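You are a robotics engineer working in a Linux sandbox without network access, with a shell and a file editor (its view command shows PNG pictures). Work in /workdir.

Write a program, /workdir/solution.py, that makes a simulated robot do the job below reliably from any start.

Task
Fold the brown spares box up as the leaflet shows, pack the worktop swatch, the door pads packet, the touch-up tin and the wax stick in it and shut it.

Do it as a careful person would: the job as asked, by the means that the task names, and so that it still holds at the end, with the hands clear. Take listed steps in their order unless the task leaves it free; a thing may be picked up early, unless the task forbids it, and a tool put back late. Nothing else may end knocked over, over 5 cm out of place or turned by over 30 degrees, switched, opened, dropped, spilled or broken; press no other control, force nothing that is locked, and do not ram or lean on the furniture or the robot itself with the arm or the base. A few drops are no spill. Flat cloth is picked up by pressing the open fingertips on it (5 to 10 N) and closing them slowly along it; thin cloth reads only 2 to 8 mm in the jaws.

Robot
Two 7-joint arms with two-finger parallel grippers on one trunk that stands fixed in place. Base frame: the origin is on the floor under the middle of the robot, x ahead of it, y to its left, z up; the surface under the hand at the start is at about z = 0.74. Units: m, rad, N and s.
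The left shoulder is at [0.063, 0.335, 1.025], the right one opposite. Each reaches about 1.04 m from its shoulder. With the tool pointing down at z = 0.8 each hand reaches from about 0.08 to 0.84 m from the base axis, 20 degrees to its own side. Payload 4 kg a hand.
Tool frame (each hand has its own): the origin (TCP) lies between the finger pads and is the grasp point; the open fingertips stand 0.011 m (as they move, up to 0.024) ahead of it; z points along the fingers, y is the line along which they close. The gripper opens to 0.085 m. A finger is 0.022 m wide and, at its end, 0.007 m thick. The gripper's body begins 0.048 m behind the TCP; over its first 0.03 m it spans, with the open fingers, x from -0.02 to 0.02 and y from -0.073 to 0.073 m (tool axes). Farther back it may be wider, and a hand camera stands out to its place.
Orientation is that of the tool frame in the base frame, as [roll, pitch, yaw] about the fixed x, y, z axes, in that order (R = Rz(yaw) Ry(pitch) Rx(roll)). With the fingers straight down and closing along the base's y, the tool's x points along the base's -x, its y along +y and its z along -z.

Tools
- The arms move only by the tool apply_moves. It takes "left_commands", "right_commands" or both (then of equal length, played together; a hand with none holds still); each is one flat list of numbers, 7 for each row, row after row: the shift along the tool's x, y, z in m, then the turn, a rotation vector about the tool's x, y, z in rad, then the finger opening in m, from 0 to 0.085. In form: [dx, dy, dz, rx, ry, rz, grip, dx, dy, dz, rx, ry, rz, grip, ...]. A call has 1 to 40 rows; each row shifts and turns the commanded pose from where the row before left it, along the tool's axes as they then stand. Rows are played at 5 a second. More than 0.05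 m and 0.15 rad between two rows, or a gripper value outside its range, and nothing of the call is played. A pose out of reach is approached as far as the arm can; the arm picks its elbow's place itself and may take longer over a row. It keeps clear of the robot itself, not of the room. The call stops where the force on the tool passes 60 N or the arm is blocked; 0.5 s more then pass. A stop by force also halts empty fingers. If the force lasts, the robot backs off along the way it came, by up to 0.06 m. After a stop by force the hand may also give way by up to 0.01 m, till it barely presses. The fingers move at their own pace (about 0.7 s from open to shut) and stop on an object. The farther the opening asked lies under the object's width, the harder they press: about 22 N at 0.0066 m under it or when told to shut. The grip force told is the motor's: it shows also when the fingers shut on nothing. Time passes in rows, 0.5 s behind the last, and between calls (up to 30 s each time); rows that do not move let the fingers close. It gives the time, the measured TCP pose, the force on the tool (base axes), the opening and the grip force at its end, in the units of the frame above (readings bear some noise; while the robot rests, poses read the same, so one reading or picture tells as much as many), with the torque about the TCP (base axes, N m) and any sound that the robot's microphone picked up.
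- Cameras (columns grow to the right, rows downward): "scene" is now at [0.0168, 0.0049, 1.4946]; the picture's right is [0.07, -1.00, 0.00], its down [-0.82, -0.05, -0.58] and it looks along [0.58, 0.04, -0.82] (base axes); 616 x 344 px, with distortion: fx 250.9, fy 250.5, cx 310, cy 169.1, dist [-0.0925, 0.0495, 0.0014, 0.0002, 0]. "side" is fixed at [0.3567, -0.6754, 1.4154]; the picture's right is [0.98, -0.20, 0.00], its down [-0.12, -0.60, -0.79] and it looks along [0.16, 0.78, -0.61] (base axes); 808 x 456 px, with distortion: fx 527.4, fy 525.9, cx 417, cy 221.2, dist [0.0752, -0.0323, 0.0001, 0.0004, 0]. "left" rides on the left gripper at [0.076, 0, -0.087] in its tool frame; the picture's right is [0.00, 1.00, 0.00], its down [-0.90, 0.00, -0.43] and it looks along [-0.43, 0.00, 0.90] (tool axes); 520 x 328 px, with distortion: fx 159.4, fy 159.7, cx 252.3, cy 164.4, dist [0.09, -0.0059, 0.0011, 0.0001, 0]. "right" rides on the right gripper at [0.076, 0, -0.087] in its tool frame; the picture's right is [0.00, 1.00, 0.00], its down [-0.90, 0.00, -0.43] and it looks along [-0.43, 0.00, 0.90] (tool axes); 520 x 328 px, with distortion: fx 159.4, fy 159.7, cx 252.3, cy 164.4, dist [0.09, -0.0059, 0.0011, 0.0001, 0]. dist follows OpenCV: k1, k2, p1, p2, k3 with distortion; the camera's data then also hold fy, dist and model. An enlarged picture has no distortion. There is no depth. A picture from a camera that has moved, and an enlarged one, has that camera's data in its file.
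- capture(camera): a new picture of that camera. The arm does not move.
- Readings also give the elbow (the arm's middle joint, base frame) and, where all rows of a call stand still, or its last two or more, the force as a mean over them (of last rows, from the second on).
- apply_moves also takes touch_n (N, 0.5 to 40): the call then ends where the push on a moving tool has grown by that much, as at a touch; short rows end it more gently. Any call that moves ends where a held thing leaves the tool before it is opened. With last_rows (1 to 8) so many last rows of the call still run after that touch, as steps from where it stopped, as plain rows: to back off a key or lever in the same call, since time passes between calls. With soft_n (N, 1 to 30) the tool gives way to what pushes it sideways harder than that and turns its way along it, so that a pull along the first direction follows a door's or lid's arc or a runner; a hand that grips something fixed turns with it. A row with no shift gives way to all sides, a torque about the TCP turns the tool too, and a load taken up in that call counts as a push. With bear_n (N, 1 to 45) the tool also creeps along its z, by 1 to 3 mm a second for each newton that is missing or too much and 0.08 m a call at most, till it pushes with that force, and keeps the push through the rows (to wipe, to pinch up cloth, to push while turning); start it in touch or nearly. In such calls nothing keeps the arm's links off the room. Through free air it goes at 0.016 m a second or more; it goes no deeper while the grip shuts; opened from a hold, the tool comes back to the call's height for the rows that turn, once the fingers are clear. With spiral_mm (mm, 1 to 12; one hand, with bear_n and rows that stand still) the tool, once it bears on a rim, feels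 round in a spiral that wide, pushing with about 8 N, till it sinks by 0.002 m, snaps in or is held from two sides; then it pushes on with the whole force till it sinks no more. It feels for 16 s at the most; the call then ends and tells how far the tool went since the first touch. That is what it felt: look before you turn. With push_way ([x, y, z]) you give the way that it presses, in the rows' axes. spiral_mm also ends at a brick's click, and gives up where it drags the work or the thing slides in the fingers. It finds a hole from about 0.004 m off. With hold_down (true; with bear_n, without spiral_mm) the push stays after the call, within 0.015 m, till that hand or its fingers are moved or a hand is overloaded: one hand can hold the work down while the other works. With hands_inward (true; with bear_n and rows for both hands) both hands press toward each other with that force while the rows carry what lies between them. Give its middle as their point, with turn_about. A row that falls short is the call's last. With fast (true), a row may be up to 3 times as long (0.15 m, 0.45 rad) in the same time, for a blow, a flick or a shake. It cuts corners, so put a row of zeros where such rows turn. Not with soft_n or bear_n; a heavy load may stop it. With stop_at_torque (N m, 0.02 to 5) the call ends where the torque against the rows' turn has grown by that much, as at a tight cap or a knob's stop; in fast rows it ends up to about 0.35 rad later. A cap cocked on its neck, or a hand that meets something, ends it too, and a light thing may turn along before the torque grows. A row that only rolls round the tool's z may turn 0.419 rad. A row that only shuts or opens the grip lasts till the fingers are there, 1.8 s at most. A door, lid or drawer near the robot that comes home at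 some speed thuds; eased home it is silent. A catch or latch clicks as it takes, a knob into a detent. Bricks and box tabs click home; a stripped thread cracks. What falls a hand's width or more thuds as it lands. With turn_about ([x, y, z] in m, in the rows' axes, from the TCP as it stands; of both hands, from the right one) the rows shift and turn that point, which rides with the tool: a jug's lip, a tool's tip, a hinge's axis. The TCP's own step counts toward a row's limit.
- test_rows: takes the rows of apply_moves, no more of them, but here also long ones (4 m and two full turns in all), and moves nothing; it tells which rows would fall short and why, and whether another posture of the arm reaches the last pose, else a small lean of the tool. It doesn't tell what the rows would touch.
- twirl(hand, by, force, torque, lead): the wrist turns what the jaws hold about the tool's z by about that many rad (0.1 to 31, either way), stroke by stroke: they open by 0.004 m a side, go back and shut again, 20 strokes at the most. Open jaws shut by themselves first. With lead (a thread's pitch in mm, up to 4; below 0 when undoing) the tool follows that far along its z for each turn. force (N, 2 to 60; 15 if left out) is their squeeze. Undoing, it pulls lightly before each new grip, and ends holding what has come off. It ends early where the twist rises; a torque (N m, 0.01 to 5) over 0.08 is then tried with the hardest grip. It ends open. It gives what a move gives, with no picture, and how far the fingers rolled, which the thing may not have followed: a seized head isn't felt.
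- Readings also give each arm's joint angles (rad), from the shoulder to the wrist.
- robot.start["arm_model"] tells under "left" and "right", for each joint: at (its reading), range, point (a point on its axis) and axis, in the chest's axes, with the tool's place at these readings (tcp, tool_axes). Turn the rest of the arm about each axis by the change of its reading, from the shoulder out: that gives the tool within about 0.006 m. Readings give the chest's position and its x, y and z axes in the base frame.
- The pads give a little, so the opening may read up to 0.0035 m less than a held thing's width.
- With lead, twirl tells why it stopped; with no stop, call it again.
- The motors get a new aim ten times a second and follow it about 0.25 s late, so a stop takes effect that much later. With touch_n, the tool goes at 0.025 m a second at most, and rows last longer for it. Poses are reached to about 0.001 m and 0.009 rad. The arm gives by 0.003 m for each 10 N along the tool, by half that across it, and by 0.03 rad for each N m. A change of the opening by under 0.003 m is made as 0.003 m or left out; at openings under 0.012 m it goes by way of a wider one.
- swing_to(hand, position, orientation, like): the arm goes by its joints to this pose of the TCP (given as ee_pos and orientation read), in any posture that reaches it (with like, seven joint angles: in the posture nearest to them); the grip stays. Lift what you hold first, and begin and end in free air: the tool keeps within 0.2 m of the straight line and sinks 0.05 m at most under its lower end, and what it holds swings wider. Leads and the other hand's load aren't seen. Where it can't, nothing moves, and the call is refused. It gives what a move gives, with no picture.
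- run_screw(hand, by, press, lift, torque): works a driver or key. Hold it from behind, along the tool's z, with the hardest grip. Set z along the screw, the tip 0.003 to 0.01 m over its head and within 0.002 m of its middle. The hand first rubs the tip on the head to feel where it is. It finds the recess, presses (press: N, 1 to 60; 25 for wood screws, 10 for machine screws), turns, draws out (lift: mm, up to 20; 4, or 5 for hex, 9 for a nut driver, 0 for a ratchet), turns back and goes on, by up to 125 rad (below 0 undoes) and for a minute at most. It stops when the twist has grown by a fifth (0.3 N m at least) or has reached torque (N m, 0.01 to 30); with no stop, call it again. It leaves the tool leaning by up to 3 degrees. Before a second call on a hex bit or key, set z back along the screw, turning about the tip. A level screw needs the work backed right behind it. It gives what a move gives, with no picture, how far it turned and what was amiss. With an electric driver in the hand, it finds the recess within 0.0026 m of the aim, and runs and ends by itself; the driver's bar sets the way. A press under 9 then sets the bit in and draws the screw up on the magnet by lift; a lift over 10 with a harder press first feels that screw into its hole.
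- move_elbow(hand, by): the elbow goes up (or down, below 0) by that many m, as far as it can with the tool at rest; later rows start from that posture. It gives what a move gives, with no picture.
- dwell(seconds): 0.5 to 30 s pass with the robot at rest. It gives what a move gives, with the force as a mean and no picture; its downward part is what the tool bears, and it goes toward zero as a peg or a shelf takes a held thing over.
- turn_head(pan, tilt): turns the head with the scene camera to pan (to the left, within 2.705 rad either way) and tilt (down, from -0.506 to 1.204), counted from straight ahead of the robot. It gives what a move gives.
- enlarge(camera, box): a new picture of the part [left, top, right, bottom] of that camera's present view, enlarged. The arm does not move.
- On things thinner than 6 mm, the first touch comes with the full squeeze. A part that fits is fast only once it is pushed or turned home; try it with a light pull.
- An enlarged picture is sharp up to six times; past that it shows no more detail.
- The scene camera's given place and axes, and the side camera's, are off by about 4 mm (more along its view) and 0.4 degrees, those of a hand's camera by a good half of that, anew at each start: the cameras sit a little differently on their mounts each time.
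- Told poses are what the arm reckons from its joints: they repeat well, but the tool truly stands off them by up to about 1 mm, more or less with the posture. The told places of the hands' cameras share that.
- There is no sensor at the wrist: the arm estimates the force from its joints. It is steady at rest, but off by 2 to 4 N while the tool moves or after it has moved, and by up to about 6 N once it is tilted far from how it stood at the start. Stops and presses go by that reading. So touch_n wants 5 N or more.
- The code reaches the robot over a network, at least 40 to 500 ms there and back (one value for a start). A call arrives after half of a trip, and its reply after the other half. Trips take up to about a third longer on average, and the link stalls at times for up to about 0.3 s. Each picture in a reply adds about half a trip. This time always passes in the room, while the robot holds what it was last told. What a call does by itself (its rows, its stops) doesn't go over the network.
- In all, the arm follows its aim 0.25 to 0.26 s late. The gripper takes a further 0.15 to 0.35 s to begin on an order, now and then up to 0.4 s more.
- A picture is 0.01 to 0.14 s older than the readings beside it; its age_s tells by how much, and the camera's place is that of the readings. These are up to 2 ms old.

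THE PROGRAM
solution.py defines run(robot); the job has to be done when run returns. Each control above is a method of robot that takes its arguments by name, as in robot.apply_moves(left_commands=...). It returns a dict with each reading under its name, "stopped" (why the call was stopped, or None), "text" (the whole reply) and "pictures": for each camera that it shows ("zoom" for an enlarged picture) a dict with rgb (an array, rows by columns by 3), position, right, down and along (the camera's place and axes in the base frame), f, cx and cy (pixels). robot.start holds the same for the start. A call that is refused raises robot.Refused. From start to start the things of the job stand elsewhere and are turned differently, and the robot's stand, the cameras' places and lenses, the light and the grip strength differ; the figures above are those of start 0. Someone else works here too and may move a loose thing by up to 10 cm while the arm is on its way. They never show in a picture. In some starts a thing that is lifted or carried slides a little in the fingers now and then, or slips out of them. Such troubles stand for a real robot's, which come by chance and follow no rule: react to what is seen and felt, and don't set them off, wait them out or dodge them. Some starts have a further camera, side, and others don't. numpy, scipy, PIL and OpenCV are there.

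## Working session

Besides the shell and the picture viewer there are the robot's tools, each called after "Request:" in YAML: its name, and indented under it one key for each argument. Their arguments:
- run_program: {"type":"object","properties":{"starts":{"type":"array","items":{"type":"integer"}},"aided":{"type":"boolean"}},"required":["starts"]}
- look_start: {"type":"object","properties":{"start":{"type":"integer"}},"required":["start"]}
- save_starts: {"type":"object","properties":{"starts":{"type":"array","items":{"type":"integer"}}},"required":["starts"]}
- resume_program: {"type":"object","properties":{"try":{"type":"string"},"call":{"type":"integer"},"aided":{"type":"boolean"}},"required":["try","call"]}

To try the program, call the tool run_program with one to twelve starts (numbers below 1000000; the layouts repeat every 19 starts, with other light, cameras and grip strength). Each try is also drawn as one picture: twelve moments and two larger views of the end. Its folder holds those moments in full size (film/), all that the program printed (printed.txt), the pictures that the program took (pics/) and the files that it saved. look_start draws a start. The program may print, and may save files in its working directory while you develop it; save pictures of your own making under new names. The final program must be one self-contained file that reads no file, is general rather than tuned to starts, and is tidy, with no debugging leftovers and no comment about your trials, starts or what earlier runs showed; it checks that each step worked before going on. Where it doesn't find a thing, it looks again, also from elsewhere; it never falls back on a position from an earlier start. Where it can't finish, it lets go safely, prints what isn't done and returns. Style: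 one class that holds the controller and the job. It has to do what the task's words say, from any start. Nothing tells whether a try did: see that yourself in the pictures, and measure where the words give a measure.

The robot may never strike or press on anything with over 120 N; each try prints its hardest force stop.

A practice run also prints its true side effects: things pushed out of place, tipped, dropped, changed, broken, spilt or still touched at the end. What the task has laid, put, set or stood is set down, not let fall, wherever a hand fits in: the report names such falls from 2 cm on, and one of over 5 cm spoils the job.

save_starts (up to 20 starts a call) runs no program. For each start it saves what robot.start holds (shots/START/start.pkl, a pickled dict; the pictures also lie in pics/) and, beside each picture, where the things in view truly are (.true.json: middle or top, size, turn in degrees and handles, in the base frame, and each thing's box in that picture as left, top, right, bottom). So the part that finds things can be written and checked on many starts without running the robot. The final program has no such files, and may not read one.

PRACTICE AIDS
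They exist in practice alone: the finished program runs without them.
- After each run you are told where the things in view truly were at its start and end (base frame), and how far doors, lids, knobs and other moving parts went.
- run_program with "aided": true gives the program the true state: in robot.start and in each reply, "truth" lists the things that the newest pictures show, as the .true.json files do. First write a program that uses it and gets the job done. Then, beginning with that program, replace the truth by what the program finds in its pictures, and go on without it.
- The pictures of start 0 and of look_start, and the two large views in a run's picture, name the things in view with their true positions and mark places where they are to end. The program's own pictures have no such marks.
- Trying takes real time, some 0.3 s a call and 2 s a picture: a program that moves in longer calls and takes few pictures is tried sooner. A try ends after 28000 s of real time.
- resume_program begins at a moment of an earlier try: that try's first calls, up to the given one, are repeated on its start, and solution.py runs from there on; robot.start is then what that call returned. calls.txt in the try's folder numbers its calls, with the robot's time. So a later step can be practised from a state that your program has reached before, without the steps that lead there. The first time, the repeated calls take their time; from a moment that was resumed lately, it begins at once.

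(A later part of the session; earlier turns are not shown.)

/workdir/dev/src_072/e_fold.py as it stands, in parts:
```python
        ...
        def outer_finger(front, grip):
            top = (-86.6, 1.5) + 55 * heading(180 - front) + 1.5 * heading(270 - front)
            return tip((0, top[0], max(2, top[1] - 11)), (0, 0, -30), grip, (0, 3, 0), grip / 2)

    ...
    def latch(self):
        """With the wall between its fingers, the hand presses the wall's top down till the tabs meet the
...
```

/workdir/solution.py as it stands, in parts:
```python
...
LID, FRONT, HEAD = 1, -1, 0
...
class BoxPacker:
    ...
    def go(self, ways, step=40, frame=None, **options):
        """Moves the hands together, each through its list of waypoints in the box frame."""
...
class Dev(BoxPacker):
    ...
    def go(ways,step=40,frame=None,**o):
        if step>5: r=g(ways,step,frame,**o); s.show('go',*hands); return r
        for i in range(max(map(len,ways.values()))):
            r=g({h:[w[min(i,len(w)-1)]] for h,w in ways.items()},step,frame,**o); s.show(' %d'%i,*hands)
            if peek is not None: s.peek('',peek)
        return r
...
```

```bash
cd /workdir; cat src/c_cam* src/d_items*
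```

```text
    # ---------------------------------------------------------------- cameras

    def camera_pose(self, picture):
        axes = np.array([picture["right"], picture["down"], picture["along"]]) @ self.mirror()
        return self.from_base(picture["position"]), axes

    def set_up_cameras(self):
        """Turns the head to the table; notes each camera's lens, its tint and where it rides."""
        self.hear(self.robot.turn_head(pan=0.0, tilt=0.94))
        for name in ("scene", "left", "right"):
            picture = self.robot.capture(camera=name)["pictures"][name]
            self.lenses[name] = {**picture, "table": table_colour(picture["rgb"])}
            self.errors[name] = np.zeros(6)
        for hand in HANDS:
            origin, axes = self.camera_pose(self.lenses[self.arm(hand)])
            tool = self.axes(hand) @ self.mirror()
            self.lenses[self.arm(hand)]["ride"] = ((origin - self.tcp(hand, WORLD)) @ tool, axes @ tool)

    def shoot(self, hand, points):
        """An enlarged view of these points from a hand's camera, or from the head's."""
        name = "scene" if hand == HEAD else self.arm(hand)
        lens = self.lenses[name]
        origin, axes = self.camera_pose(lens)
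        if hand != HEAD:
            tool = self.axes(hand) @ self.mirror()
            origin, axes = self.tcp(hand, WORLD) + tool @ lens["ride"][0], lens["ride"][1] @ tool.T
        pixels = project(View(name, None, origin, axes, lens["f"], (lens["cx"], lens["cy"])), points)
        size = np.array(lens["rgb"].shape[1::-1])
        low, high = np.clip(pixels.min(0), 0, size - 40), np.clip(pixels.max(0), 40, size)
        picture = self.robot.enlarge(camera=name, box=[int(edge) for edge in (*low, *high)])["pictures"]["zoom"]
        rgb = (cv2.GaussianBlur(picture["rgb"].astype(np.float32), (0, 0), 0.7) + 10) / lens["table"]
        view = View(name, rgb.astype(np.float32), *self.camera_pose(picture), picture["f"], (picture["cx"], picture["cy"]))
        return corrected(view, self.errors[name])

    def survey(self):
        """The head's views of the whole table, with the hands out of the way."""
        self.stand_back(400, (0, 500))
        return [self.shoot(HEAD, block((620, y, 0), (320, 350))) for y in (350, -350)]

    def table_edge(self):
        """Where the table begins, as the hands see it from their places for the survey."""
        edges = []
        for hand in HANDS:
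            points = grid((420, hand * 400), (160, 80), 2, 0)
            colours = plan([self.shoot(hand, points[::20, ::20].reshape(-1, 3))], points)
            table = (warmth(colours) < 0.15) & (colours.mean(2) > 0.55)
            runs = cv2.erode(table.astype(np.uint8), np.ones((15, 1)), anchor=(0, 0), borderValue=0)
            edges += list(points[runs.argmax(0), 0, 0][runs.any(0)])
        if not edges:
            raise Setback("the table's edge was not found")
        return np.median(edges)

    def box_views(self, azimuth=0):
        """Views of the box from the head and from both hands, which wait over its ends."""
        middle = to_world(self.box, (0, 60, 0))
        self.stand_back(min(middle[0], 560) - 30 * cos(azimuth), (middle[1], 250 - 50 * sin(azimuth)), azimuth)
        points = block((*middle[:2], self.box[2]), (200, 330), 70)
        return [self.shoot(camera, points) for camera in (HEAD, *HANDS)]

    def fit_box(self, views, frame, folds, creases=(), cameras=()):
        """Fits the box's frame, the angles of these creases and the errors of these cameras to
        the outline in the views. Gives them and the length of outline that agrees, in points."""
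        def unpack(values):
            errors = dict(zip(cameras, values[3 + len(creases):].reshape(-1, 6)))
            seen = [corrected(view, errors[view.camera]) if view.camera in errors else view for view in views]
            return values[:3], {**folds, **dict(zip(creases, values[3:]))}, errors, seen

        def misses(values):
            frame, angles, _, seen = unpack(values)
            marks = rims(frame, angles)
            return np.concatenate([*map(outline_misses, seen, [marks] * len(seen), outlines), (values - guess) / spread])

        guess = values = np.array([*frame, *(folds.get(name, 0) for name in creases), *[0] * 6 * len(cameras)], float)
        spread = np.array([30, 30, 10, *[2] * len(creases), *[2, 2, 3, 0.2, 0.2, 0.2] * len(cameras)])
        for reach in (5, 2.5) if creases else (12, 5, 2.5):
            frame, angles, _, seen = unpack(values)
            outlines = [find_outline(view, frame, angles, reach) for view in seen]
            fit = least_squares(misses, values, loss="soft_l1", f_scale=reach / 5, x_scale="jac", max_nfev=15)
            values = fit.x
        return *unpack(values)[:3], np.sum(abs(fit.fun[:-len(values)]) < 1.2)

    def explain(self, views, meant):
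        """The frame and folds that best explain the views: the box may have moved, and the creases
        may or may not have gone to the angles that they were meant to."""
        guesses = []
        for folds in [{**self.folds, **meant}, self.folds][:1 + bool(meant)]:
            frames = [self.fit_box(views, self.box, folds)[0]]
            rough = search_box(views[:1], folds, self.box, (160, 220), self.box[2] + np.arange(-32, 33, 4))
            if np.linalg.norm(rough - frames[0]) > 8:
                frames.append(self.fit_box(views, rough, folds)[0])
            guesses += [(*search_folds(views, frame, folds, meant), frame) for frame in frames]
        _, folds, frame = max(guesses, key=lambda guess: guess[0])
        frame, folds, _, agreeing = self.fit_box(views, frame, folds, list(meant))
        return frame, folds, agreeing

    def locate_box(self, meant=()):
        """Finds the box anew, and the angles of the creases that were meant to be bent."""
        for azimuth in (0, 90):
            frame, folds, agreeing = self.explain(self.box_views(azimuth), dict(meant))
            if agreeing > 80:
                self.box, self.folds = frame, folds
                return
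        raise Setback("the box was not found")

    def calibrate(self):
        """Learns how the cameras truly sit from views of the flat blank with the hands turned two ways."""
        self.errors = {name: np.zeros(6) for name in self.errors}
        views = self.box_views(90)[1:] + self.box_views(0)
        self.box, _, self.errors, _ = self.fit_box(views, self.box, {}, cameras=list(self.errors))

    def find_items(self, views):
        """Finds the items that are not packed yet; the hands search for those that the head misses."""
        self.items = {}
        for name in ITEMS:
            if name not in self.packed:
                frame = find_item(name, views, (640, 0), (300, 660), self.others(name))
                self.items[name] = self.search_by_hand(name) if frame is None else frame

    def others(self, name):
        return {other: frame for other, frame in {**self.packed, **self.items}.items() if other != name}

    def find_in_box(self, name, view):
        """The item's frame if it lies in the box, on the floor or on another item."""
        for foot, others in ((CARD, self.others(name)), (CARD + 20, {})):
            frame = find_item(name, [view], self.box[:2], (75, 75), others, foot, BROWN, 0.6)
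            if frame is not None and self.in_box(frame):
                return frame
        return None

    def in_box(self, frame):
        return self.latched and (abs(to_frame(self.box, (*frame[:2], 0))) < 80).all()

    def search_by_hand(self, name):
        if self.latched:
            self.go({FRONT: [Pose((0, y, 160), (-90, 0, 0)) for y in (-150, 20)]})
            frame = self.find_in_box(name, self.shoot(FRONT, block(self.box, (140, 140))))
            if frame is not None:
                return frame
        for x, y in ((450, 420), (640, 420), (620, 150), (450, 150)):
            self.stand_back(x, (0, y))
            for hand in HANDS:
                view = self.shoot(hand, block((x, hand * y, 0), (220, 220)))
                frame = find_item(name, [view], (x, hand * y), (170, 170), self.others(name))
                if frame is not None:
                    return frame
        raise Setback(f"the {name} was not found")

    # ---------------------------------------------------------------- items

    def hand_for(self, name):
        place = self.items[name]
        return LID if place[1] > self.station[1] + 30 and not self.in_box(place) else FRONT

    def crowding(self, name, fingers):
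        """By how much other items, or the box's walls, lack room for the fingers at these points."""
        gaps = [gap_to(other, frame, fingers).min() for other, frame in self.others(name).items()]
        if self.in_box(self.items[name]):
            gaps.append(((90, 78) - abs(to_frame(self.box, fingers)[:, :2])).min())
        return sum(max(0, 4 - gap) for gap in gaps)

    def choose_grasp(self, name):
        """The hand's turn and the width to take the item by: upright and across its width if it can."""
        item, place = ITEMS[name], self.items[name]
        shoulder = SHOULDER * (1, self.hand_for(name), 1)
        outward, grasps = bearing(place[:2] - shoulder[:2]), []
        for across in range(0, 360, 30 if name == TIN else 90):
            azimuth, width = outward + wrap(place[2] + across - outward), item.length if across % 180 else item.width
            crowding = self.crowding(name, block((*place[:2], azimuth), (FINGER_HALF, width / 2 + 25)))
            for lean in (0, 10, 20, 30, 38):
                turn = (azimuth, *-lean * heading(azimuth))
                wrist = (*place[:2], 90) - WRIST_TO_TCP * tool_axes(turn)[:, 2]
                if abs(azimuth - outward) <= 95 and np.linalg.norm(wrist - shoulder) < WRIST_REACH:
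                    cost = lean + 25 * (width > item.width) + 4 * crowding + abs(azimuth - outward) / 20
                    grasps.append((cost, turn, width))
        if not grasps:
            raise Setback(f"the {name} is out of reach")
        return min(grasps)[1:]

    def pick(self, name):
        """Takes the item, after a look from just above it, and lifts it clear of the others."""
        hand = self.hand_for(name)
        foot, ground = (CARD, BROWN) if self.in_box(self.items[name]) else (0, TABLE)
        for attempt in range(TRIES):
            place, (turn, width) = self.items[name], self.choose_grasp(name)
            grasp = tip((*place[:2], foot + 4 + FINGER_HALF * sin(np.hypot(*turn[1:]))), turn, width)
            grasp = grasp._replace(grip=min(85, width + 26))
            hover = grasp._replace(tcp=grasp.tcp + (0, 0, 65))
            if attempt and np.linalg.norm(hover.tcp - self.aim[hand].tcp) < 12:
                break
            if not attempt:
                self.go({hand: [hover._replace(tcp=within_reach(hand, hover.tcp + (0, 0, 130)))]}, frame=WORLD)
            self.go({hand: [hover]}, frame=WORLD)
            self.settle(hand)
            view = self.shoot(hand, block(place, (140, 140)))
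            found = find_item(name, [view], place[:2], (110, 110), self.others(name), foot, ground)
            if found is None:
                raise Setback(f"the {name} is not where it was")
            self.items[name] = np.array([*found[:2], place[2] if name == TIN else found[2]])
        self.go({hand: [hover, grasp._replace(tcp=grasp.tcp + (0, 0, 35))]}, 20, WORLD)
        if self.go({hand: [grasp]}, 10, WORLD, touch_n=10):
            raise Setback(f"the fingers met something beside the {name}")
        self.go({hand: [Pose(grip=width + 4), Pose(grip=width - SQUEEZE)]})
        self.load = Load(name, hand, width, [self.aim[hand]])
        if not self.holding() or self.opening(hand) > width + 3:
            self.load = None
            raise Setback(f"the grasp missed the {name}")
        self.carry([Pose(grasp.tcp + (0, 0, CARRY))], WORLD)
        return hand, grasp.tcp[2] - foot

    def holding(self):
        return self.load and self.reading(self.load.hand, "grip_force") > 2

    def carry(self, poses, frame=None):
        self.go({self.load.hand: poses}, 30, frame)
        if not self.holding():
            raise Setback(f"the {self.load.name} slipped out")
        self.load.trail.append(self.aim[self.load.hand])

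    def set_down(self, z, slack=10):
        """Lowers the load till it bears, at about this height of the TCP, lets go of it and rises."""
        name, hand, width, _ = self.load
        self.go({hand: [Pose((*self.aim[hand].tcp[:2], z - 1))]}, 10, WORLD, touch_n=8)
        if self.tcp(hand)[2] > z + slack:
            raise Setback(f"the {name} met something on its way down")
        self.load = None
        self.go({hand: [Pose(grip=min(85, width + 6))] * 2})
        self.rise([hand], 110)

    def room(self, points):
        """How far each point of a grid lies from the blank, its way to the station and the hands' room there."""
        step, outlines = points[1, 0, 0] - points[0, 0, 0], [to_world(self.station, WORK_ROOM)]
        for frame in np.linspace(self.box, self.station, 9):
            outlines += [to_world(frame, rim) for rim, _ in fold_up(self.folds).values()]
        mask = silhouette([(outline - points[0, 0])[:, 1::-1] / step for outline in outlines], points.shape)
        return distance_transform_edt(1 - mask) * step

    def park(self, name, views):
        """Moves the item to the nearest free place on the table that is in easy reach."""
        hand, points = self.hand_for(name), grid((620, 0), (320, 660), 5, 0)
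        colours = plan(views, points)
        table = (abs(warmth(colours)) < 0.2) & (abs(np.log(colours.mean(2))) < 0.5)
        table |= gap_to(name, self.items[name], points) < 25
        free = distance_transform_edt(np.pad(table, 1))[1:-1, 1:-1] * 5 > 45
        free &= self.room(points) > 60
        free &= (points[..., 0] > self.station[0] - OVER_EDGE + 55) & (abs(points[..., 1]) < 540)
        free &= np.linalg.norm(points - SHOULDER * (1, hand, 0), axis=2) < 650
        free &= hand * (points[..., 1] - self.station[1]) > 100
        for other, frame in self.others(name).items():
            free &= gap_to(other, frame, points) > 70
        if not free.any():
            raise Setback(f"there is no free place for the {name}")
        hand, z = self.pick(name)
        shift = min(points[free] - (*self.items[name][:2], 0), key=np.linalg.norm)
        self.carry([Pose(self.aim[hand].tcp + shift)], WORLD)
        self.set_down(z)
        self.items[name] += shift

    def clear_the_way(self):
        """Parks the items that lie where the blank will slide or the hands will work."""
        points = grid((620, 0), (320, 660), 5, 0)
        room = self.room(points)
        for _ in range(2 * len(ITEMS)):
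            views = self.survey()
            self.find_items(views)
            in_the_way = [name for name, frame in self.items.items()
                          if room[gap_to(name, frame, points) < 3].min(initial=np.inf) < 8 and not self.in_box(frame)]
            if not in_the_way:
                return
            self.park(in_the_way[0], views)
        raise Setback("the table could not be cleared")

    def pack(self, name):
        """Carries the item low round the raised lid, lifts it over the wall and sets it in its berth."""
        views = self.survey()
        self.find_items(views)
        turn, width = self.choose_grasp(name)
        if any(turn[1:]) or width > ITEMS[name].width:
            if self.in_box(self.items[name]):
                self.packed[name] = self.items.pop(name)
                return
            self.park(name, views)
        hand, z = self.pick(name)
        (x, y, _), (*berth, azimuth) = self.tcp(hand), ITEMS[name].berth
        lane = [(max(x, 165), y), (165, 170), (140, 60)] if y > 130 else [(x * 0.3, -150)] if y < -150 else []
        for point in lane:
            self.carry([Pose((*point, z + CARRY), (0, 0, 0))])
        turn = (hand * azimuth if azimuth == 90 else azimuth, 0, 0)
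        self.carry([Pose((*self.tcp(hand)[:2], z + OVER_WALL)), Pose((*berth, z + OVER_WALL), turn),
                    Pose((*berth, z + 42))])
        self.settle(hand)
        goal = to_world(self.box, (*berth, 0))
        held = find_item(name, [self.shoot(hand, block(goal, (60, 60), 70))], goal[:2], (20, 20), {}, 42, BROWN, 0.5)
        along = np.array([*heading(self.aim[hand].turn[0]), 0])
        slid = 0 if held is None else (held - goal)[:2] @ along[:2]
        if abs(slid) > 3:
            self.carry([Pose(self.aim[hand].tcp - along * (slid - np.copysign(2.5, slid)))], WORLD)
        self.set_down(z + CARD, 28)
        found = self.find_in_box(name, self.shoot(hand, block(self.box, (120, 120))))
        if found is None:
            raise Setback(f"the {name} was not seen in the box")
        self.packed[name] = found
        del self.items[name]
```

```bash
cd /workdir; cat src/e_fold* src/f_job*; cat dev/mk.sh dev/rs.sh dev/x10.py
```

```text
    # ---------------------------------------------------------------- folding

    def slide_box(self):
        """Draws the blank to its station under two pressing hands; it lags, so they go a little past."""
        goal, spots, ways = self.station + 0.15 * (self.station - self.box), {}, {}
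        for hand, y in ((FRONT, -10), (LID, 235)):
            short = self.station[0] - OVER_EDGE + 50 - to_world(self.box, (0, y, 0))[0]
            spots[hand] = spot = np.array([np.clip(short, 0, 60), y, CARD])
            way = to_world(goal, spot) - to_world(self.box, spot)
            drag = 5 * way[:2] / max(3, np.linalg.norm(way))
            ways[hand] = [tip(to_world(frame, spot), (frame[2], 0, 0), 50, (*drag * (index > 0), -12))
                          for index, frame in enumerate(np.linspace(self.box, goal, 5))]
        self.go({hand: [tip(spot + (0, 0, z), (0, 0, 0), 50) for z in (100, 8)] for hand, spot in spots.items()})
        self.settle(*HANDS)
        self.go(ways, 8, WORLD)
        self.box = self.station

    def hold(self, hand, x, y, brace=(0, 0), lean=20):
        """Presses the shut fingers on the flat card, braced against the other hand's push."""
        turn, z = (90 * hand, 0, hand * lean), CARD + FINGER_HALF * sin(lean)
        self.go({hand: [tip((x, y, 110), turn), tip((x, y, z + 5), turn)]})
        self.settle(hand)
        self.go({hand: [tip((x, y, z), turn, 0, push) for push in (None, (0, 0, -12), (*brace, -28))]}, 5)
        self.go({hand: [tip((x, y, z), turn, 0, (*brace, -28 - 0.8 * (HOLD + self.push(hand)[2])))]}, 5)

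    def feel_edge(self, hand, pressing, way):
        """Pushes on a panel's edge and takes the box to stand where that edge is felt."""
        for _ in range(3):
            self.go({hand: [pressing]}, 2.5)
            shift = np.clip((self.tcp(hand) - pressing.tcp)[:2] @ way + PAD_GIVE, -5, 5)
            if abs(shift) < 1.5:
                break
            self.box = np.array([*to_world(self.box, (*shift * way, 0))[:2], self.box[2]])

    def break_crease(self, hand, finger, way, length, lap):
        """Pushes on a flat panel's edge and takes it up far enough that it stays clear of the table."""
        def on_edge(angle, push, lift=6):
            force = push * heading(-angle) + lift * heading(90 - angle)
            return finger(edge + length * (cos(angle) - 1), length * sin(angle) - lap, *force)

        edge = length + FINGER_HALF
        self.go({hand: [finger(edge + 14, 110), finger(edge + 14, 8)]})
        self.settle(hand)
        self.go({hand: [finger(edge + 10, 1 - lap), finger(edge, 1 - lap), finger(edge, 1 - lap, 3), on_edge(0, 5, -5)]}, 2.5)
        self.feel_edge(hand, on_edge(0, 12, -4), way)
        self.go({hand: [on_edge(0, BITE, -4)] * 2}, 2.5)
        self.go({hand: [on_edge(angle, BITE, min(6, angle / 2)) for angle in range(4, 33, 4)]}, 5)
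        if self.push(hand)[:2] @ way > -7:
            raise Setback("the fingers slipped off the card's edge")
        self.go({hand: [on_edge(26, 18, 3), on_edge(20, 12, 1), on_edge(15, 0, 0), finger(edge + 12, 10)]}, 3)

    def bend(self, hand, now, crease, way, length, over):
        """Bends a panel about its crease to this angle, with the narrow face of the shut fingers."""
        way = np.array(way)
        azimuth = 90 * hand if way[1] else -180 * hand if way[0] > 0 else 0

        def finger(out, z, push=0, lift=0, lean=0):
            return tip((*crease + way * out, z), (azimuth, *way * lean), 0, (*-push * way, lift))

        def follow(angle, force=4):
            if angle <= 85:
                return finger(length * cos(angle) + 1.5 * sin(angle) + FINGER_HALF,
                              max(0, 1.5 + length * sin(angle) - 1.5 * cos(angle) - 9), min(12, force / sin(angle)))
            lean = np.clip((angle - 90) * 0.45, 0, 20)
            out, z = ((length - 9 - np.clip((angle - 90) / 9, 0, 5)) * heading(angle)
                      + (1.5 + FINGER_HALF * abs(sin(angle + lean))) * heading(angle - 90))
            force *= 1 + np.clip((angle - 130) / 30, 0, 1)
            return finger(out, z + 1.5, force * sin(angle), force * cos(angle), lean)

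        flat = now < 20
        if flat:
            self.break_crease(hand, finger, way, length, 5 if way[0] < 0 else 0)
        if way[0]:
            crease = np.add(crease, (0, 60 * hand))
        self.go({hand: [finger(length + 23, z) for z in ((6,) if flat else (110, 6))]}, 15)
        self.go({hand: [follow(9, 0)]}, 5)
        if flat:
            self.feel_edge(hand, follow(9), way)
        self.go({hand: list(map(follow, np.linspace(10, over, int(over / 5))))}, 5)
        return finger, follow

    def overbend(self, hand, name, crease, way, length, over):
        """Bends a panel past its place, so that it springs back to it, and lets it go slowly."""
        finger, follow = self.bend(hand, self.folds.get(name, 0), crease, way, length, over)
        self.hear(self.robot.dwell(seconds=3))
        clear = 70 if over < 100 else 45
        self.go({hand: [follow(angle, 0) for angle in np.arange(over, min(70, over - 55), -10)]
                 + [finger(clear, 45), finger(clear, 100)]}, 10)

    def fold_side(self, side):
        self.hold(LID, -20 * side, 28, (11 * side, 0))
        self.overbend(FRONT, f"{SIDES[side]} side", (91.6 * side, 0), (side, 0), 55, 152)

    def fold_ear(self, side, end):
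        """The hand at that end sweeps the ear in, while the other grips its side upright."""
        def on_side(inward, y, up):
            return side * (91.6 + up * cos(84) - inward * sin(84)), y, 1.5 + up * sin(84) + inward * cos(84)

        def sweep(angle, up=27):
            point = on_side(42 * sin(angle) - 14.5 * cos(angle), end * (83.3 + 42 * cos(angle) + 14.5 * sin(angle)), up)
            return tip(point, (90 * end, 6 * side, 10 * end))

        def steady(y, up, grip):
            return tip(on_side(0, -end * y, up), (-90 * end, 6 * side, -15 * end), grip)

        self.go({-end: [steady(62, 100, 45)], end: [sweep(-35, 100)]})
        self.go({-end: [steady(50, 28, 45)], end: [sweep(-35)]}, 25)
        self.go({-end: [steady(50, 28, 0)] * 4})
        self.go({end: list(map(sweep, np.linspace(-20, 158, 17)))}, 10)
        self.go({end: [*map(sweep, range(143, 50, -15)), sweep(55, 85)]}, 15)
        self.go({-end: [Pose(grip=40)] * 3 + [steady(62, 85, 45)]}, 20)

    def fold_front(self):
        """Stands the inner wall up, rolls the front wall up behind it and turns it down inside."""
        def narrow(front, inner, azimuth=-90):
            y, z = wall_point(front, inner, 44)
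            return tip((0, y - FINGER_HALF, z), (azimuth, 0, 0), 0, (0, 4 * sin(front + inner), 4 * cos(front + inner)))

        def inner_finger(point, grip, lean, offset=0, force=None):
            return tip((0, *point), (0, 0, -lean), grip, force, -grip / 2 - offset)

        def straddle(inner, out, lean, gap):
            point = wall_point(90, inner, out) - (0, 3)
            return inner_finger(point, (point[0] + 88.1 + gap) / cos(lean), lean)

        def outer_finger(front, grip):
            top = (-86.6, 1.5) + 55 * heading(180 - front) + 1.5 * heading(270 - front)
            return tip((0, top[0], max(2, top[1] - 11)), (0, 0, -30), grip, (0, 3, 0), grip / 2)

        raised, bent = self.folds.get("front", 0), self.folds.get("top", 0) + self.folds.get("inner", 0)
        turning_in = [straddle(*place) for place in (
            (88, 39, 4, 12), (94, 40, 12, 7), (102, 41, 18, 2), (112, 42, 18, 0), (120, 42, 16, 0), (128, 42, 13, 0),
            (135, 42, 10, 0), (143, 43, 8, 0), (150, 44, 5, 0), (158, 46, 2, 0))] + [tip((0, -77, 7), (0, 0, 0), 24)]
        self.hold(LID, 0, 40, (0, -11), 15)
        if raised > 25 and bent > 72:
            behind = outer_finger(raised - 14, 85)
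            self.go({FRONT: [behind._replace(tcp=behind.tcp + (0, 0, 90)), behind]}, 20)
            self.go({FRONT: [outer_finger(front, 85) for front in np.linspace(raised - 10, 90, 12)]
                     + [outer_finger(90, grip) for grip in range(81, 55, -4)] + turning_in[2:]}, 5)
        else:
            if raised > 25:
                behind = narrow(raised - 10, bent - 15)
                self.go({FRONT: [behind._replace(tcp=behind.tcp + (0, 0, 90)), behind]}, 20)
            else:
                self.bend(FRONT, bent, (0, -146), (0, -1), 55.2, 80)
            self.go({FRONT: [narrow(front, 80) for front in np.arange(max(5, raised - 15), 90, 5)] + [narrow(88, 82)]}, 5)
            self.go({FRONT: [narrow(88, 82, 0)]}, 5)
            self.go({FRONT: [inner_finger(wall_point(90, 84, 43), grip, -6, 6.5, (0, 0, -4))
                             for grip in range(0, 61, 4)]}, 5)
            self.go({FRONT: turning_in}, 5)
        self.latch()

    def latch(self):
        """With the wall between its fingers, the hand presses the wall's top down till the tabs meet the
        floor, eases off to pinch them over their slots, and presses again till they click."""
        def over_wall(y, z, grip):
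            return tip((55, y, z), (0, -46, 0), grip)

        self.go({FRONT: [over_wall(-80, 23, 24)]}, 8)
        self.go({FRONT: [over_wall(-83.3, 20, 24)] + [over_wall(-83.3, 20, 13)] * 4}, 4)
        for force, grip in ((44, 13), (27, 13), (27, 0), (45, 0)) * 3:
            self.bear_down(FRONT, force, grip)
            if self.clicks > 1:
                break
        self.bear_down(FRONT, 40, 14, 10)
        self.latched = self.clicks > 1
        if self.latched:
            self.folds.update({f"{name} {panel}": 89.5 for name in SIDES.values() for panel in ("side", "front ear")})
        self.go({FRONT: [over_wall(-83.3, 20, 14)]}, 6)
        self.go({FRONT: [over_wall(-83.3, 22, 60)] * 3 + [over_wall(-83.3, 90, 60)]}, 15)

    def fold_wing(self, side):
        self.hold(FRONT, 0, 182, (11 * side, 0))
        self.overbend(LID, f"{SIDES[side]} wing", (87 * side, 210), (side, 0), 47.5, 163)

    def fold_flap(self):
        """The flap is left half bent: tucked in, it then presses on the front wall and keeps the lid shut."""
        self.hold(FRONT, 0, 182, (0, 11))
        self.overbend(LID, "flap", (0, 304.7), (0, 1), 47.3, 88)

    def raise_back(self):
        """Swings the back wall and the lid up together by the flap, pulling them straight."""
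        def by_flap(angle, grip=0, pull=0):
            lean = 30 - 0.8 * angle
            point = (86.6, 1.5) + 218.1 * heading(angle) + 14 * heading(90 - lean)
            return tip((0, *point), (0, 0, lean), grip, (0, *pull * (heading(angle) + 0.4 * heading(angle + 90))))

        self.hold(FRONT, 0, -10, lean=25)
        self.go({LID: [tip((0, 350, 90), (0, 0, 25), 40), tip((0, 345, 70), (0, 0, 30), 40), by_flap(0, 40)]}, 25)
        self.settle(LID)
        self.go({LID: [by_flap(0)] * 5})
        self.go({LID: [by_flap(angle, 0, 3) for angle in (3, 7, 12, 18, 24, 30, 38, 45, 52, 60, 68, 75)]}, 12)
        self.hear(self.robot.dwell(seconds=3))
        self.go({LID: list(map(by_flap, np.linspace(75, 32, 6)))}, 15)
        loose = by_flap(32, 45)
        self.go({LID: [loose] * 4 + [loose._replace(tcp=loose.tcp + (0, 5, 70))]}, 15)

    def shut(self):
        """Swings the lid over, tucks the flap in behind the front wall and presses the lid home."""
        def corner(point, hand, lean, force=None):
            """Puts the leaning fingertips' corner that is nearest the box's middle at this (y, z)."""
            y, z = np.add(point, FINGER_HALF * np.array([hand * cos(lean), -sin(lean)]))
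            return tip((0, y, z), (90 * hand, 0, hand * lean), 0, None if force is None else (0, *force))

        def under(out, angle, lean):
            return corner((86.6, 1.5) + out * heading(angle), LID, lean, heading(angle + 90))

        def on_lid(lid, out):
            return (86.6, 56.6) + out * heading(90 + lid) + 1.5 * heading(lid)

        def clamp(lid, down=25, ahead=3):
            return tip((0, *on_lid(lid, 6)), (90, 0, 90 - lid), 0, (0, -ahead, -down))

        def on_flap(lid, flap, force):
            point = (86.6, 56.6) + 163 * heading(90 + lid) + 27 * heading(90 + lid + flap) + 1.5 * heading(lid + flap)
            return corner(point, FRONT, 35, -force * heading(lid + flap))

        def on_wall(y, z, force=0):
            return tip((0, y + FINGER_HALF * cos(35), z + FINGER_HALF * sin(35)), (-90, 0, -35), 0, (0, 0, -force))

        def on_top(z, force=0):
            return tip((0, -50, z), (-90, 0, 0), 0, (0, 0, -force))

        back = min(40, self.folds["back"])
        self.go({FRONT: [on_wall(-160, 104), on_wall(-100, 66), on_wall(-83.3, 64)]})
        self.settle(FRONT)
        self.go({FRONT: [on_wall(-83.3, 58.3), on_wall(-83.3, 58.3, 22)]}, 5)
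        self.go({LID: [under(285, back + 15, 35), under(270, back + 7, 40),
                       under(250, back - 6, 45), under(190, back - 4, 52)]}, 20)
        self.go({LID: [under(*place) for place in ((175, 38, 55), (160, 45, 55), (150, 55, 55), (115, 62, 55),
                                                   (95, 70, 50), (85, 80, 45), (80, 90, 40))]}, 10)
        self.go({LID: [corner(on_lid(lid, 25 - lid / 7), LID, 41 - lid / 9, -(5 + lid / 13) * heading(lid))
                       for lid in range(5, 56, 10)] + [clamp(55, 12, 4), clamp(55)]}, 4)
        self.go({FRONT: [on_wall(-83.3, 59), on_wall(-95, 66), on_wall(-160, 104)]}, 10)
        self.go({LID: list(map(clamp, (58, 61, 64, 66)))})
        self.go({FRONT: [on_wall(-150, 129), on_flap(62, 45, 0)]}, 15)
        self.settle(FRONT)
        self.go({FRONT: [on_flap(*place) for place in ((66, 58, 1), (67, 70, 3), (68, 84, 5), (69, 98, 6),
                                                       (72, 100, 6), (76, 99, 6), (79, 96, 6))]}, 3)
        self.go({LID: list(map(clamp, (69, 72, 75, 79)))})
        self.go({FRONT: [on_wall(-129, 79), tip((0, -110, 130), (-90, 0, -10))]}, 8)
        self.go({FRONT: [on_top(110), on_top(85), on_top(58.1, 3)]}, 5)
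        self.go({FRONT: [on_top(58.1, 15)], LID: [clamp(88, 20)]}, 4)
        self.go({LID: [clamp(88, 0, 0), tip((0, 100, 90), (90, 0, 10))]}, 10)
        self.go({FRONT: [on_top(58.1), on_top(65), on_top(90)]}, 6)

    # ---------------------------------------------------------------- the job

    def get_ready(self):
        """Finds the blank and the table's edge, and mirrors the world if the lid lies to the right."""
        for hand in sorted(HANDS, key=lambda hand: -hand * self.aim[hand].tcp[1]):
            self.swing(hand, np.array([400.0, hand * 500, 235]))
        self.set_up_cameras()
        x, y, yaw = search_box(self.survey(), {}, np.array([560.0, 0]), (200, 300), range(0, 360, 5), 8)
        if cos(yaw) < 0:
            self.flip, y, yaw = -1, -y, 180 - yaw
            self.read_aims()
        self.box = np.array([x, y, wrap(yaw)])
        self.station = np.array([self.table_edge() + OVER_EDGE, -60, 0])

    def off_station(self):
        """How far the blank's ends lie from where they should, in multiples of what does no harm."""
        ends = [(0, -100, 0), (0, 230, 0)]
        return (abs(to_world(self.box, ends) - to_world(self.station, ends))[:, :2] / (10, 25)).max()

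    def bring_box(self, clear):
        """Slides the blank to its station; the way is cleared first if so asked or if it is long."""
        for attempt in range(TRIES + 2):
            if (clear and not attempt) or self.off_station() > 4:
                self.clear_the_way()
                self.locate_box()
            if self.off_station() < 1:
                return
            self.slide_box()
            self.locate_box()
        raise Setback("the blank would not slide into place")

    def lay_out(self):
        self.bring_box(clear=True)
        self.calibrate()

    def steps(self):
        """The job in the leaflet's order."""
        def fold(what, act, meant, short, also=lambda: True):
            crease = next(iter(meant))
            return Step(what, act, lambda: self.folds[crease] > meant[crease] - short and also(), meant, True)

        yield Step("lay the blank out", self.lay_out, lambda: self.errors["scene"].any())
        for side, name in SIDES.items():
            meant = {f"{name} side": 85, f"{name} back ear": -18, f"{name} front ear": -18}
            yield fold(f"fold the {name} side up", partial(self.fold_side, side), meant, 12)
        for (side, name), (end, end_name) in product(SIDES.items(), ENDS.items()):
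            ear = f"{name} {end_name} ear"
            yield fold(f"fold the {ear} in", partial(self.fold_ear, side, end), {ear: 82, f"{name} side": 84}, 17)
        yield fold("lock the front wall", self.fold_front, {"front": 90, "top": 88, "inner": 92}, 8, lambda: self.latched)
        for side, name in SIDES.items():
            yield fold(f"fold the {name} wing", partial(self.fold_wing, side), {f"{name} wing": 96}, 11)
        yield fold("fold the flap", self.fold_flap, {"flap": 52}, 15)
        yield fold("raise the back wall", self.raise_back, {"back": 28, "lid": 0}, 10)
        for name in ITEMS:
            yield Step(f"pack the {name}", partial(self.pack, name), lambda name=name: name in self.packed)
        yield Step("shut the lid", self.shut, lambda: self.folds["back"] + self.folds["lid"] > 174,
                   {"back": 90, "lid": 90, "flap": 88})

    def see_through(self, step):
        """Acts and looks, again if need be, till the step is seen to be done."""
        for attempt in range(TRIES):
            try:
                if step.at_station:
                    self.bring_box(clear=attempt > 0)
                step.act()
            except (Setback, self.robot.Refused) as setback:
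                print(f"Trying to {step.what}: {setback}.")
                self.let_go()
            self.locate_box(step.meant)
            if step.done():
                return
        raise Setback(f"{TRIES} tries to {step.what} failed")

    def let_go(self):
        """Puts back what a hand carries, frees what it pinches and lifts both hands."""
        self.read_aims()
        with suppress(Setback):
            if self.holding():
                hand, trail = self.load.hand, self.load.trail
                z = trail[0].tcp[2]
                self.go({hand: [pose._replace(tcp=(*pose.tcp[:2], z + OVER_WALL))
                                for pose in (self.aim[hand], *trail[::-1])]}, 30, WORLD)
                self.set_down(z, OVER_WALL)
        self.load = None
        with suppress(Setback):
            self.go({hand: [Pose(grip=min(85, self.opening(hand) + 25) * (self.opening(hand) > 1))] * 3 for hand in HANDS})
            self.rise(HANDS, 150)

    def run(self):
        steps = list(self.steps())
        try:
            self.get_ready()
            while steps:
                self.see_through(steps[0])
                del steps[0]
        except (Setback, self.robot.Refused) as setback:
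            self.let_go()
            print(f"Stopped: {setback}. Not done: {', '.join(step.what for step in steps)}.")
        else:
            print("The box is folded, packed and shut.")


def run(robot):
    BoxPacker(robot).run()
#!/bin/bash
cd /workdir; cat src/[a-z]_*.py > solution.py
if [ -n "$1" ]; then cat dev/h.py dev/$1.py >> solution.py; fi
python -m py_compile solution.py
#!/bin/bash
# rs.sh RUN CALL exp : build solution.py with the state saved at that call
cd /workdir; dev/mk.sh $3
python - $1 $2 <<'P'
import pickle,sys,base64
S=pickle.load(open('runs/%s/states.pkl'%sys.argv[1],'rb')); n=int(sys.argv[2]); k=max(k for k in S if k<=n)
print('state of call',k,'of',sorted(S))
open('solution.py','a').write('\nimport base64\nSTATE=base64.b64decode(%r)\nCALL0=%d\n'%(base64.b64encode(S[k]),n))
P
def job(s):
    g=s.go; B=np.array(s.box); pics=[]
    def j(t):
        s.robot.fresh={}; v=s.shoot(HEAD,block((*to_world(s.box,(0,-60,0))[:2],0),(100,70),130)); f=s.tfolds(); pics.append(cv2.resize(np.clip(v.rgb*90,0,255).astype(np.uint8)[...,::-1],None,fx=.9,fy=.9))
        print(t,'L',s.push(LID).round(),'F',s.tcp(FRONT),'e',s.tcp(FRONT)-to_frame(s.box,s.aim[FRONT].tcp),s.push(FRONT).round(),'w%.0f/%.0f'%(s.opening(FRONT),s.aim[FRONT].grip),'g%.0f'%s.reading(FRONT,'grip_force'),[round(f.get(k,0)) for k in('front','top','inner')],s.tbox()-B)
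    def go(ways,*a,**k):
        if len(ways.get(FRONT,()))==11 and ways[FRONT][-1].grip==24:
            for i,w in enumerate(ways[FRONT]): g({FRONT:[w]},*a,**k); j(i)
            cv2.imwrite('sheet.png',np.vstack([np.hstack([p[:,p.shape[1]//2-160:p.shape[1]//2+160] for p in r]) for r in (pics[3:7],pics[7:11])]))
            raise Setback('end')
        return g(ways,*a,**k)
    s.go=go
    s.fold_front()
def run(robot): guarded(resumed(robot),job)
```

```bash
cd /workdir; cat dev/h.py dev/full.py; cat dev/l.sh dev/s.sh
```

```text
# ---- development harness
import pickle, time, traceback
np.set_printoptions(precision=1,suppress=True,linewidth=200)
_print=print
def print(*a):
    with open('log.txt','a') as f: _print(*a,file=f)
    if LOUD or str(a[0]).startswith(('Stopped','The box','Trying','Traceback')): _print(*a)
LOUD=0
SHORT={'lid flap':'flap','lid':'lid','back wall':'back','front wall':'front','wall top':'top','inner wall':'inner'}
class Spy:
    def __init__(s,robot): s.r=robot; s.T={}; s.fresh={}; s.start=robot.start; s.Refused=robot.Refused; s.n=0; s.note(robot.start)
    def note(s,r):
        for x in r.get('truth') or []: s.T[x['name']]=s.fresh[x['name']]=x
    def __getattr__(s,k):
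        f=getattr(s.r,k)
        def call(**a):
            r=f(**a); s.n+=1; s.note(r)
            if 'left_ft_force' in r:
                with open('forces.txt','a') as o: _print(s.n,k[:5],'%.0f'%r['time_s'],*[np.array(r[h+'_ft_force']).round().astype(int) for h in('left','right')],*[np.degrees(r[h+'_joint angles']).round().astype(int) for h in('left','right')],file=o)
            if k in('apply_moves','swing_to'):
                ex=[l for l in r['text'].split('\n') if l and not l.startswith(('time_s','left_','right_','chest','head')) and 'stops so far' not in l and 'joints allow' not in l]
                if ex and (s.loud or 'held thing' not in r['text']): print('   !%d'%s.n,' | '.join(ex)[:400])
            return r
        return call
    loud=0
class Dev(BoxPacker):
    def __init__(s,robot):
        BoxPacker.__init__(s,Spy(robot)); s.saved=[]
    def tframe(s,x,box=False):
        yaw=x['yaw']; 
        if box and s.flip<0: yaw-=180
        return np.array([x['centre'][0]*1000,x['centre'][1]*1000*s.flip,wrap(yaw*s.flip)])
    def tbox(s):
        x=s.robot.T.get('brown spares box'); return None if x is None else s.tframe(x,True)
    def tfolds(s,T=None):
        o={}
        for k,x in (s.robot.fresh if T is None else T).items():
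            if 'now' in x:
                n=k[17:]; a,c=('far','near') if s.flip<0 else ('near','far')
                o[SHORT.get(n) or n.replace('left',a).replace('right',c).replace('lid wing','wing')]=x['now']
        return o
    def say(s,*a): print('#%d t%.0f'%(s.robot.n,s.reply['time_s']),*a)
    def show(s,tag,*hands):
        s.say(tag,*['|%s %s e%s F%s w%.0f'%('LF'[h<0],s.tcp(h),s.tcp(h)-to_frame(s.box,s.aim[h].tcp),s.push(h),s.opening(h)) for h in hands or HANDS])
    def fstr(s,f): return ' '.join('%s=%.0f'%(''.join(w[0] for w in k.split()) if ' ' in k else k,v) for k,v in sorted(f.items()) if abs(v)>1)
    def peek(s,tag='',cam=0):
        s.robot.fresh={}; s.shoot(cam,block((*to_world(s.box,(0,60,0))[:2],s.box[2]),(200,330),70))
        s.say('  peek',tag,None if s.tbox() is None else s.tbox()-s.box,s.fstr(s.tfolds()))
    def box_views(s,azimuth=0):
        s.robot.fresh={}; v=BoxPacker.box_views(s,azimuth)
        s.saved.append(dict(views=[tuple(w._replace(rgb=w.rgb.astype(np.float16))) for w in v],box=s.box,folds=dict(s.folds),true=s.tfolds(s.robot.T),fresh=s.tfolds(),tbox=s.tbox(),n=s.robot.n)); return v
    def locate_box(s,c=()):
        BoxPacker.locate_box(s,c); t=s.tfolds()
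        s.say('box',s.box,*(() if s.tbox() is None else ('err',s.box-s.tbox())),' '.join('%s=%.0f%s'%(''.join(w[0] for w in k.split()) if ' ' in k else k,s.folds[k],'/%.0f'%t[k] if k in t else '') for k in c))
        s.keep(); s.say('    q',*[np.degrees(s.reading(h,'joint angles')).round().astype(int).tolist() for h in HANDS])
    def see_through(s,step):
        s.say('==',step.what); BoxPacker.see_through(s,step)
    def pack(s,name):
        BoxPacker.pack(s,name); f=s.packed[name]; s.say('  packed at',to_frame(s.box,(*f[:2],0))[:2],'%.0f'%f[2])
    def keep(s):
        st={k:getattr(s,k) for k in ('flip','box','errors','station','folds','items','packed','latched','clicks')}
        st['lenses']={k:{**v,'rgb':np.zeros(v['rgb'].shape[:2]+(0,))} for k,v in s.lenses.items()}
        s.states=getattr(s,'states',{}); s.states[s.robot.n]=pickle.dumps(st)
    def restore(s,blob):
        for k,v in pickle.loads(blob).items(): setattr(s,k,v)
        s.aim={}; s.read_aims()
    def find_items(s,views):
        BoxPacker.find_items(s,views)
        s.say('items',*['%s %s%s'%(k[:4],v,(v-s.tframe(s.robot.T[k]))[:2] if k in s.robot.T else '') for k,v in s.items.items()])
    def dump(s):
        pickle.dump(s.saved,open('saved.pkl','wb')); pickle.dump(FINE,open('fine.pkl','wb')); pickle.dump(getattr(s,'states',{}),open('states.pkl','wb'))
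def resumed(robot):
    s=Dev(robot); s.restore(STATE); s.robot.n=CALL0; return s
def guarded(s,f):
    try: f(s)
    except Exception: print('Traceback',traceback.format_exc()[-900:])
    s.dump()
def steps(s,first,last=None):
    L=list(s.steps()); i=[k for k,x in enumerate(L) if first in x.what][0]; j=[k for k,x in enumerate(L) if last in x.what][0] if last else len(L)
    for x in L[i:j+1]: s.see_through(x)
def trace(s,hands=(),peek=None):
    """print after every waypoint"""
    g=s.go
    def go(ways,step=40,frame=None,**o):
        if step>5: r=g(ways,step,frame,**o); s.show('go',*hands); return r
        for i in range(max(map(len,ways.values()))):
            r=g({h:[w[min(i,len(w)-1)]] for h,w in ways.items()},step,frame,**o); s.show(' %d'%i,*hands)
            if peek is not None: s.peek('',peek)
        return r
    s.go=go
    return g
def watch(s,hands=(),peek=None,below=5.1):
    g=s.go
    def go(ways,step=40,frame=None,**o):
        r=g(ways,step,frame,**o)
        if step<below:
            s.show('go',*(hands or ways))
            if peek is not None: s.peek('',peek)
        return r
    s.go=go
_mi=match_item
FINE=[]
def match_item(*a):
    r=_mi(*a)
    if a[5]<1:
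        FINE.append(dict(name=a[0],views=[tuple(w._replace(rgb=w.rgb.astype(np.float16))) for w in a[1]] if len(a[1])==1 else None,foot=a[6],ground=a[7],others=dict(a[8]),r=r))
        if len(a[1])==1 or r[0]<0.8: print('      match',a[0][:5],a[1][0].camera,'foot',a[6],'%.2f'%r[0],r[1])
    return r
def run(robot): guarded(Dev(robot),Dev.run)
#!/bin/bash
sed -e 's/\.[0-9]* / /g' -e 's/\.[0-9]*\]/]/g' -e 's/  */ /g' -e 's/\[ /[/g' runs/$1*/log.txt | grep -v -e ' q ' -e '^ File' -e '^ ~' | sed -n "${2:-1},${3:-70}p" | cut -c1-${4:-170}
#!/bin/bash
# s.sh RUN : only the troubles
for r in runs/$1*; do echo "== $r"; grep -v -e 'match' -e ' == ' -e 'packed at' $r/log.txt | grep -e '!' -e Trying -e Stopped -e Error -e 'The box' -e 'back=9' | cut -c1-${2:-170}; grep ' == ' $r/log.txt | wc -l; done
```

```bash
cd /workdir; python - <<'P'
import re
p='src/e_fold.py'
import glob
p=glob.glob('src/e_*')[0]
s=open(p).read()
s=s.replace("""                     + [outer_finger(90, grip) for grip in range(81, 55, -4)] + turning_in[2:]}, 5)
""","""                     + [outer_finger(90, grip) for grip in range(81, 55, -4)]}, 5)
            del turning_in[:2]
""")
s=s.replace("""            self.go({FRONT: turning_in}, 5)
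        self.latch()""","""        for pose in turning_in:  # one at a time, so that the jaws keep up with the arm
            self.go({FRONT: [pose]}, 5)
        self.latch()""")
open(p,'w').write(s)
P
dev/mk.sh full; grep -n "turning_in" solution.py
```

```text
1004:        turning_in = [straddle(*place) for place in (
1013:            del turning_in[:2]
1024:        for pose in turning_in:  # one at a time, so that the jaws keep up with the arm
```

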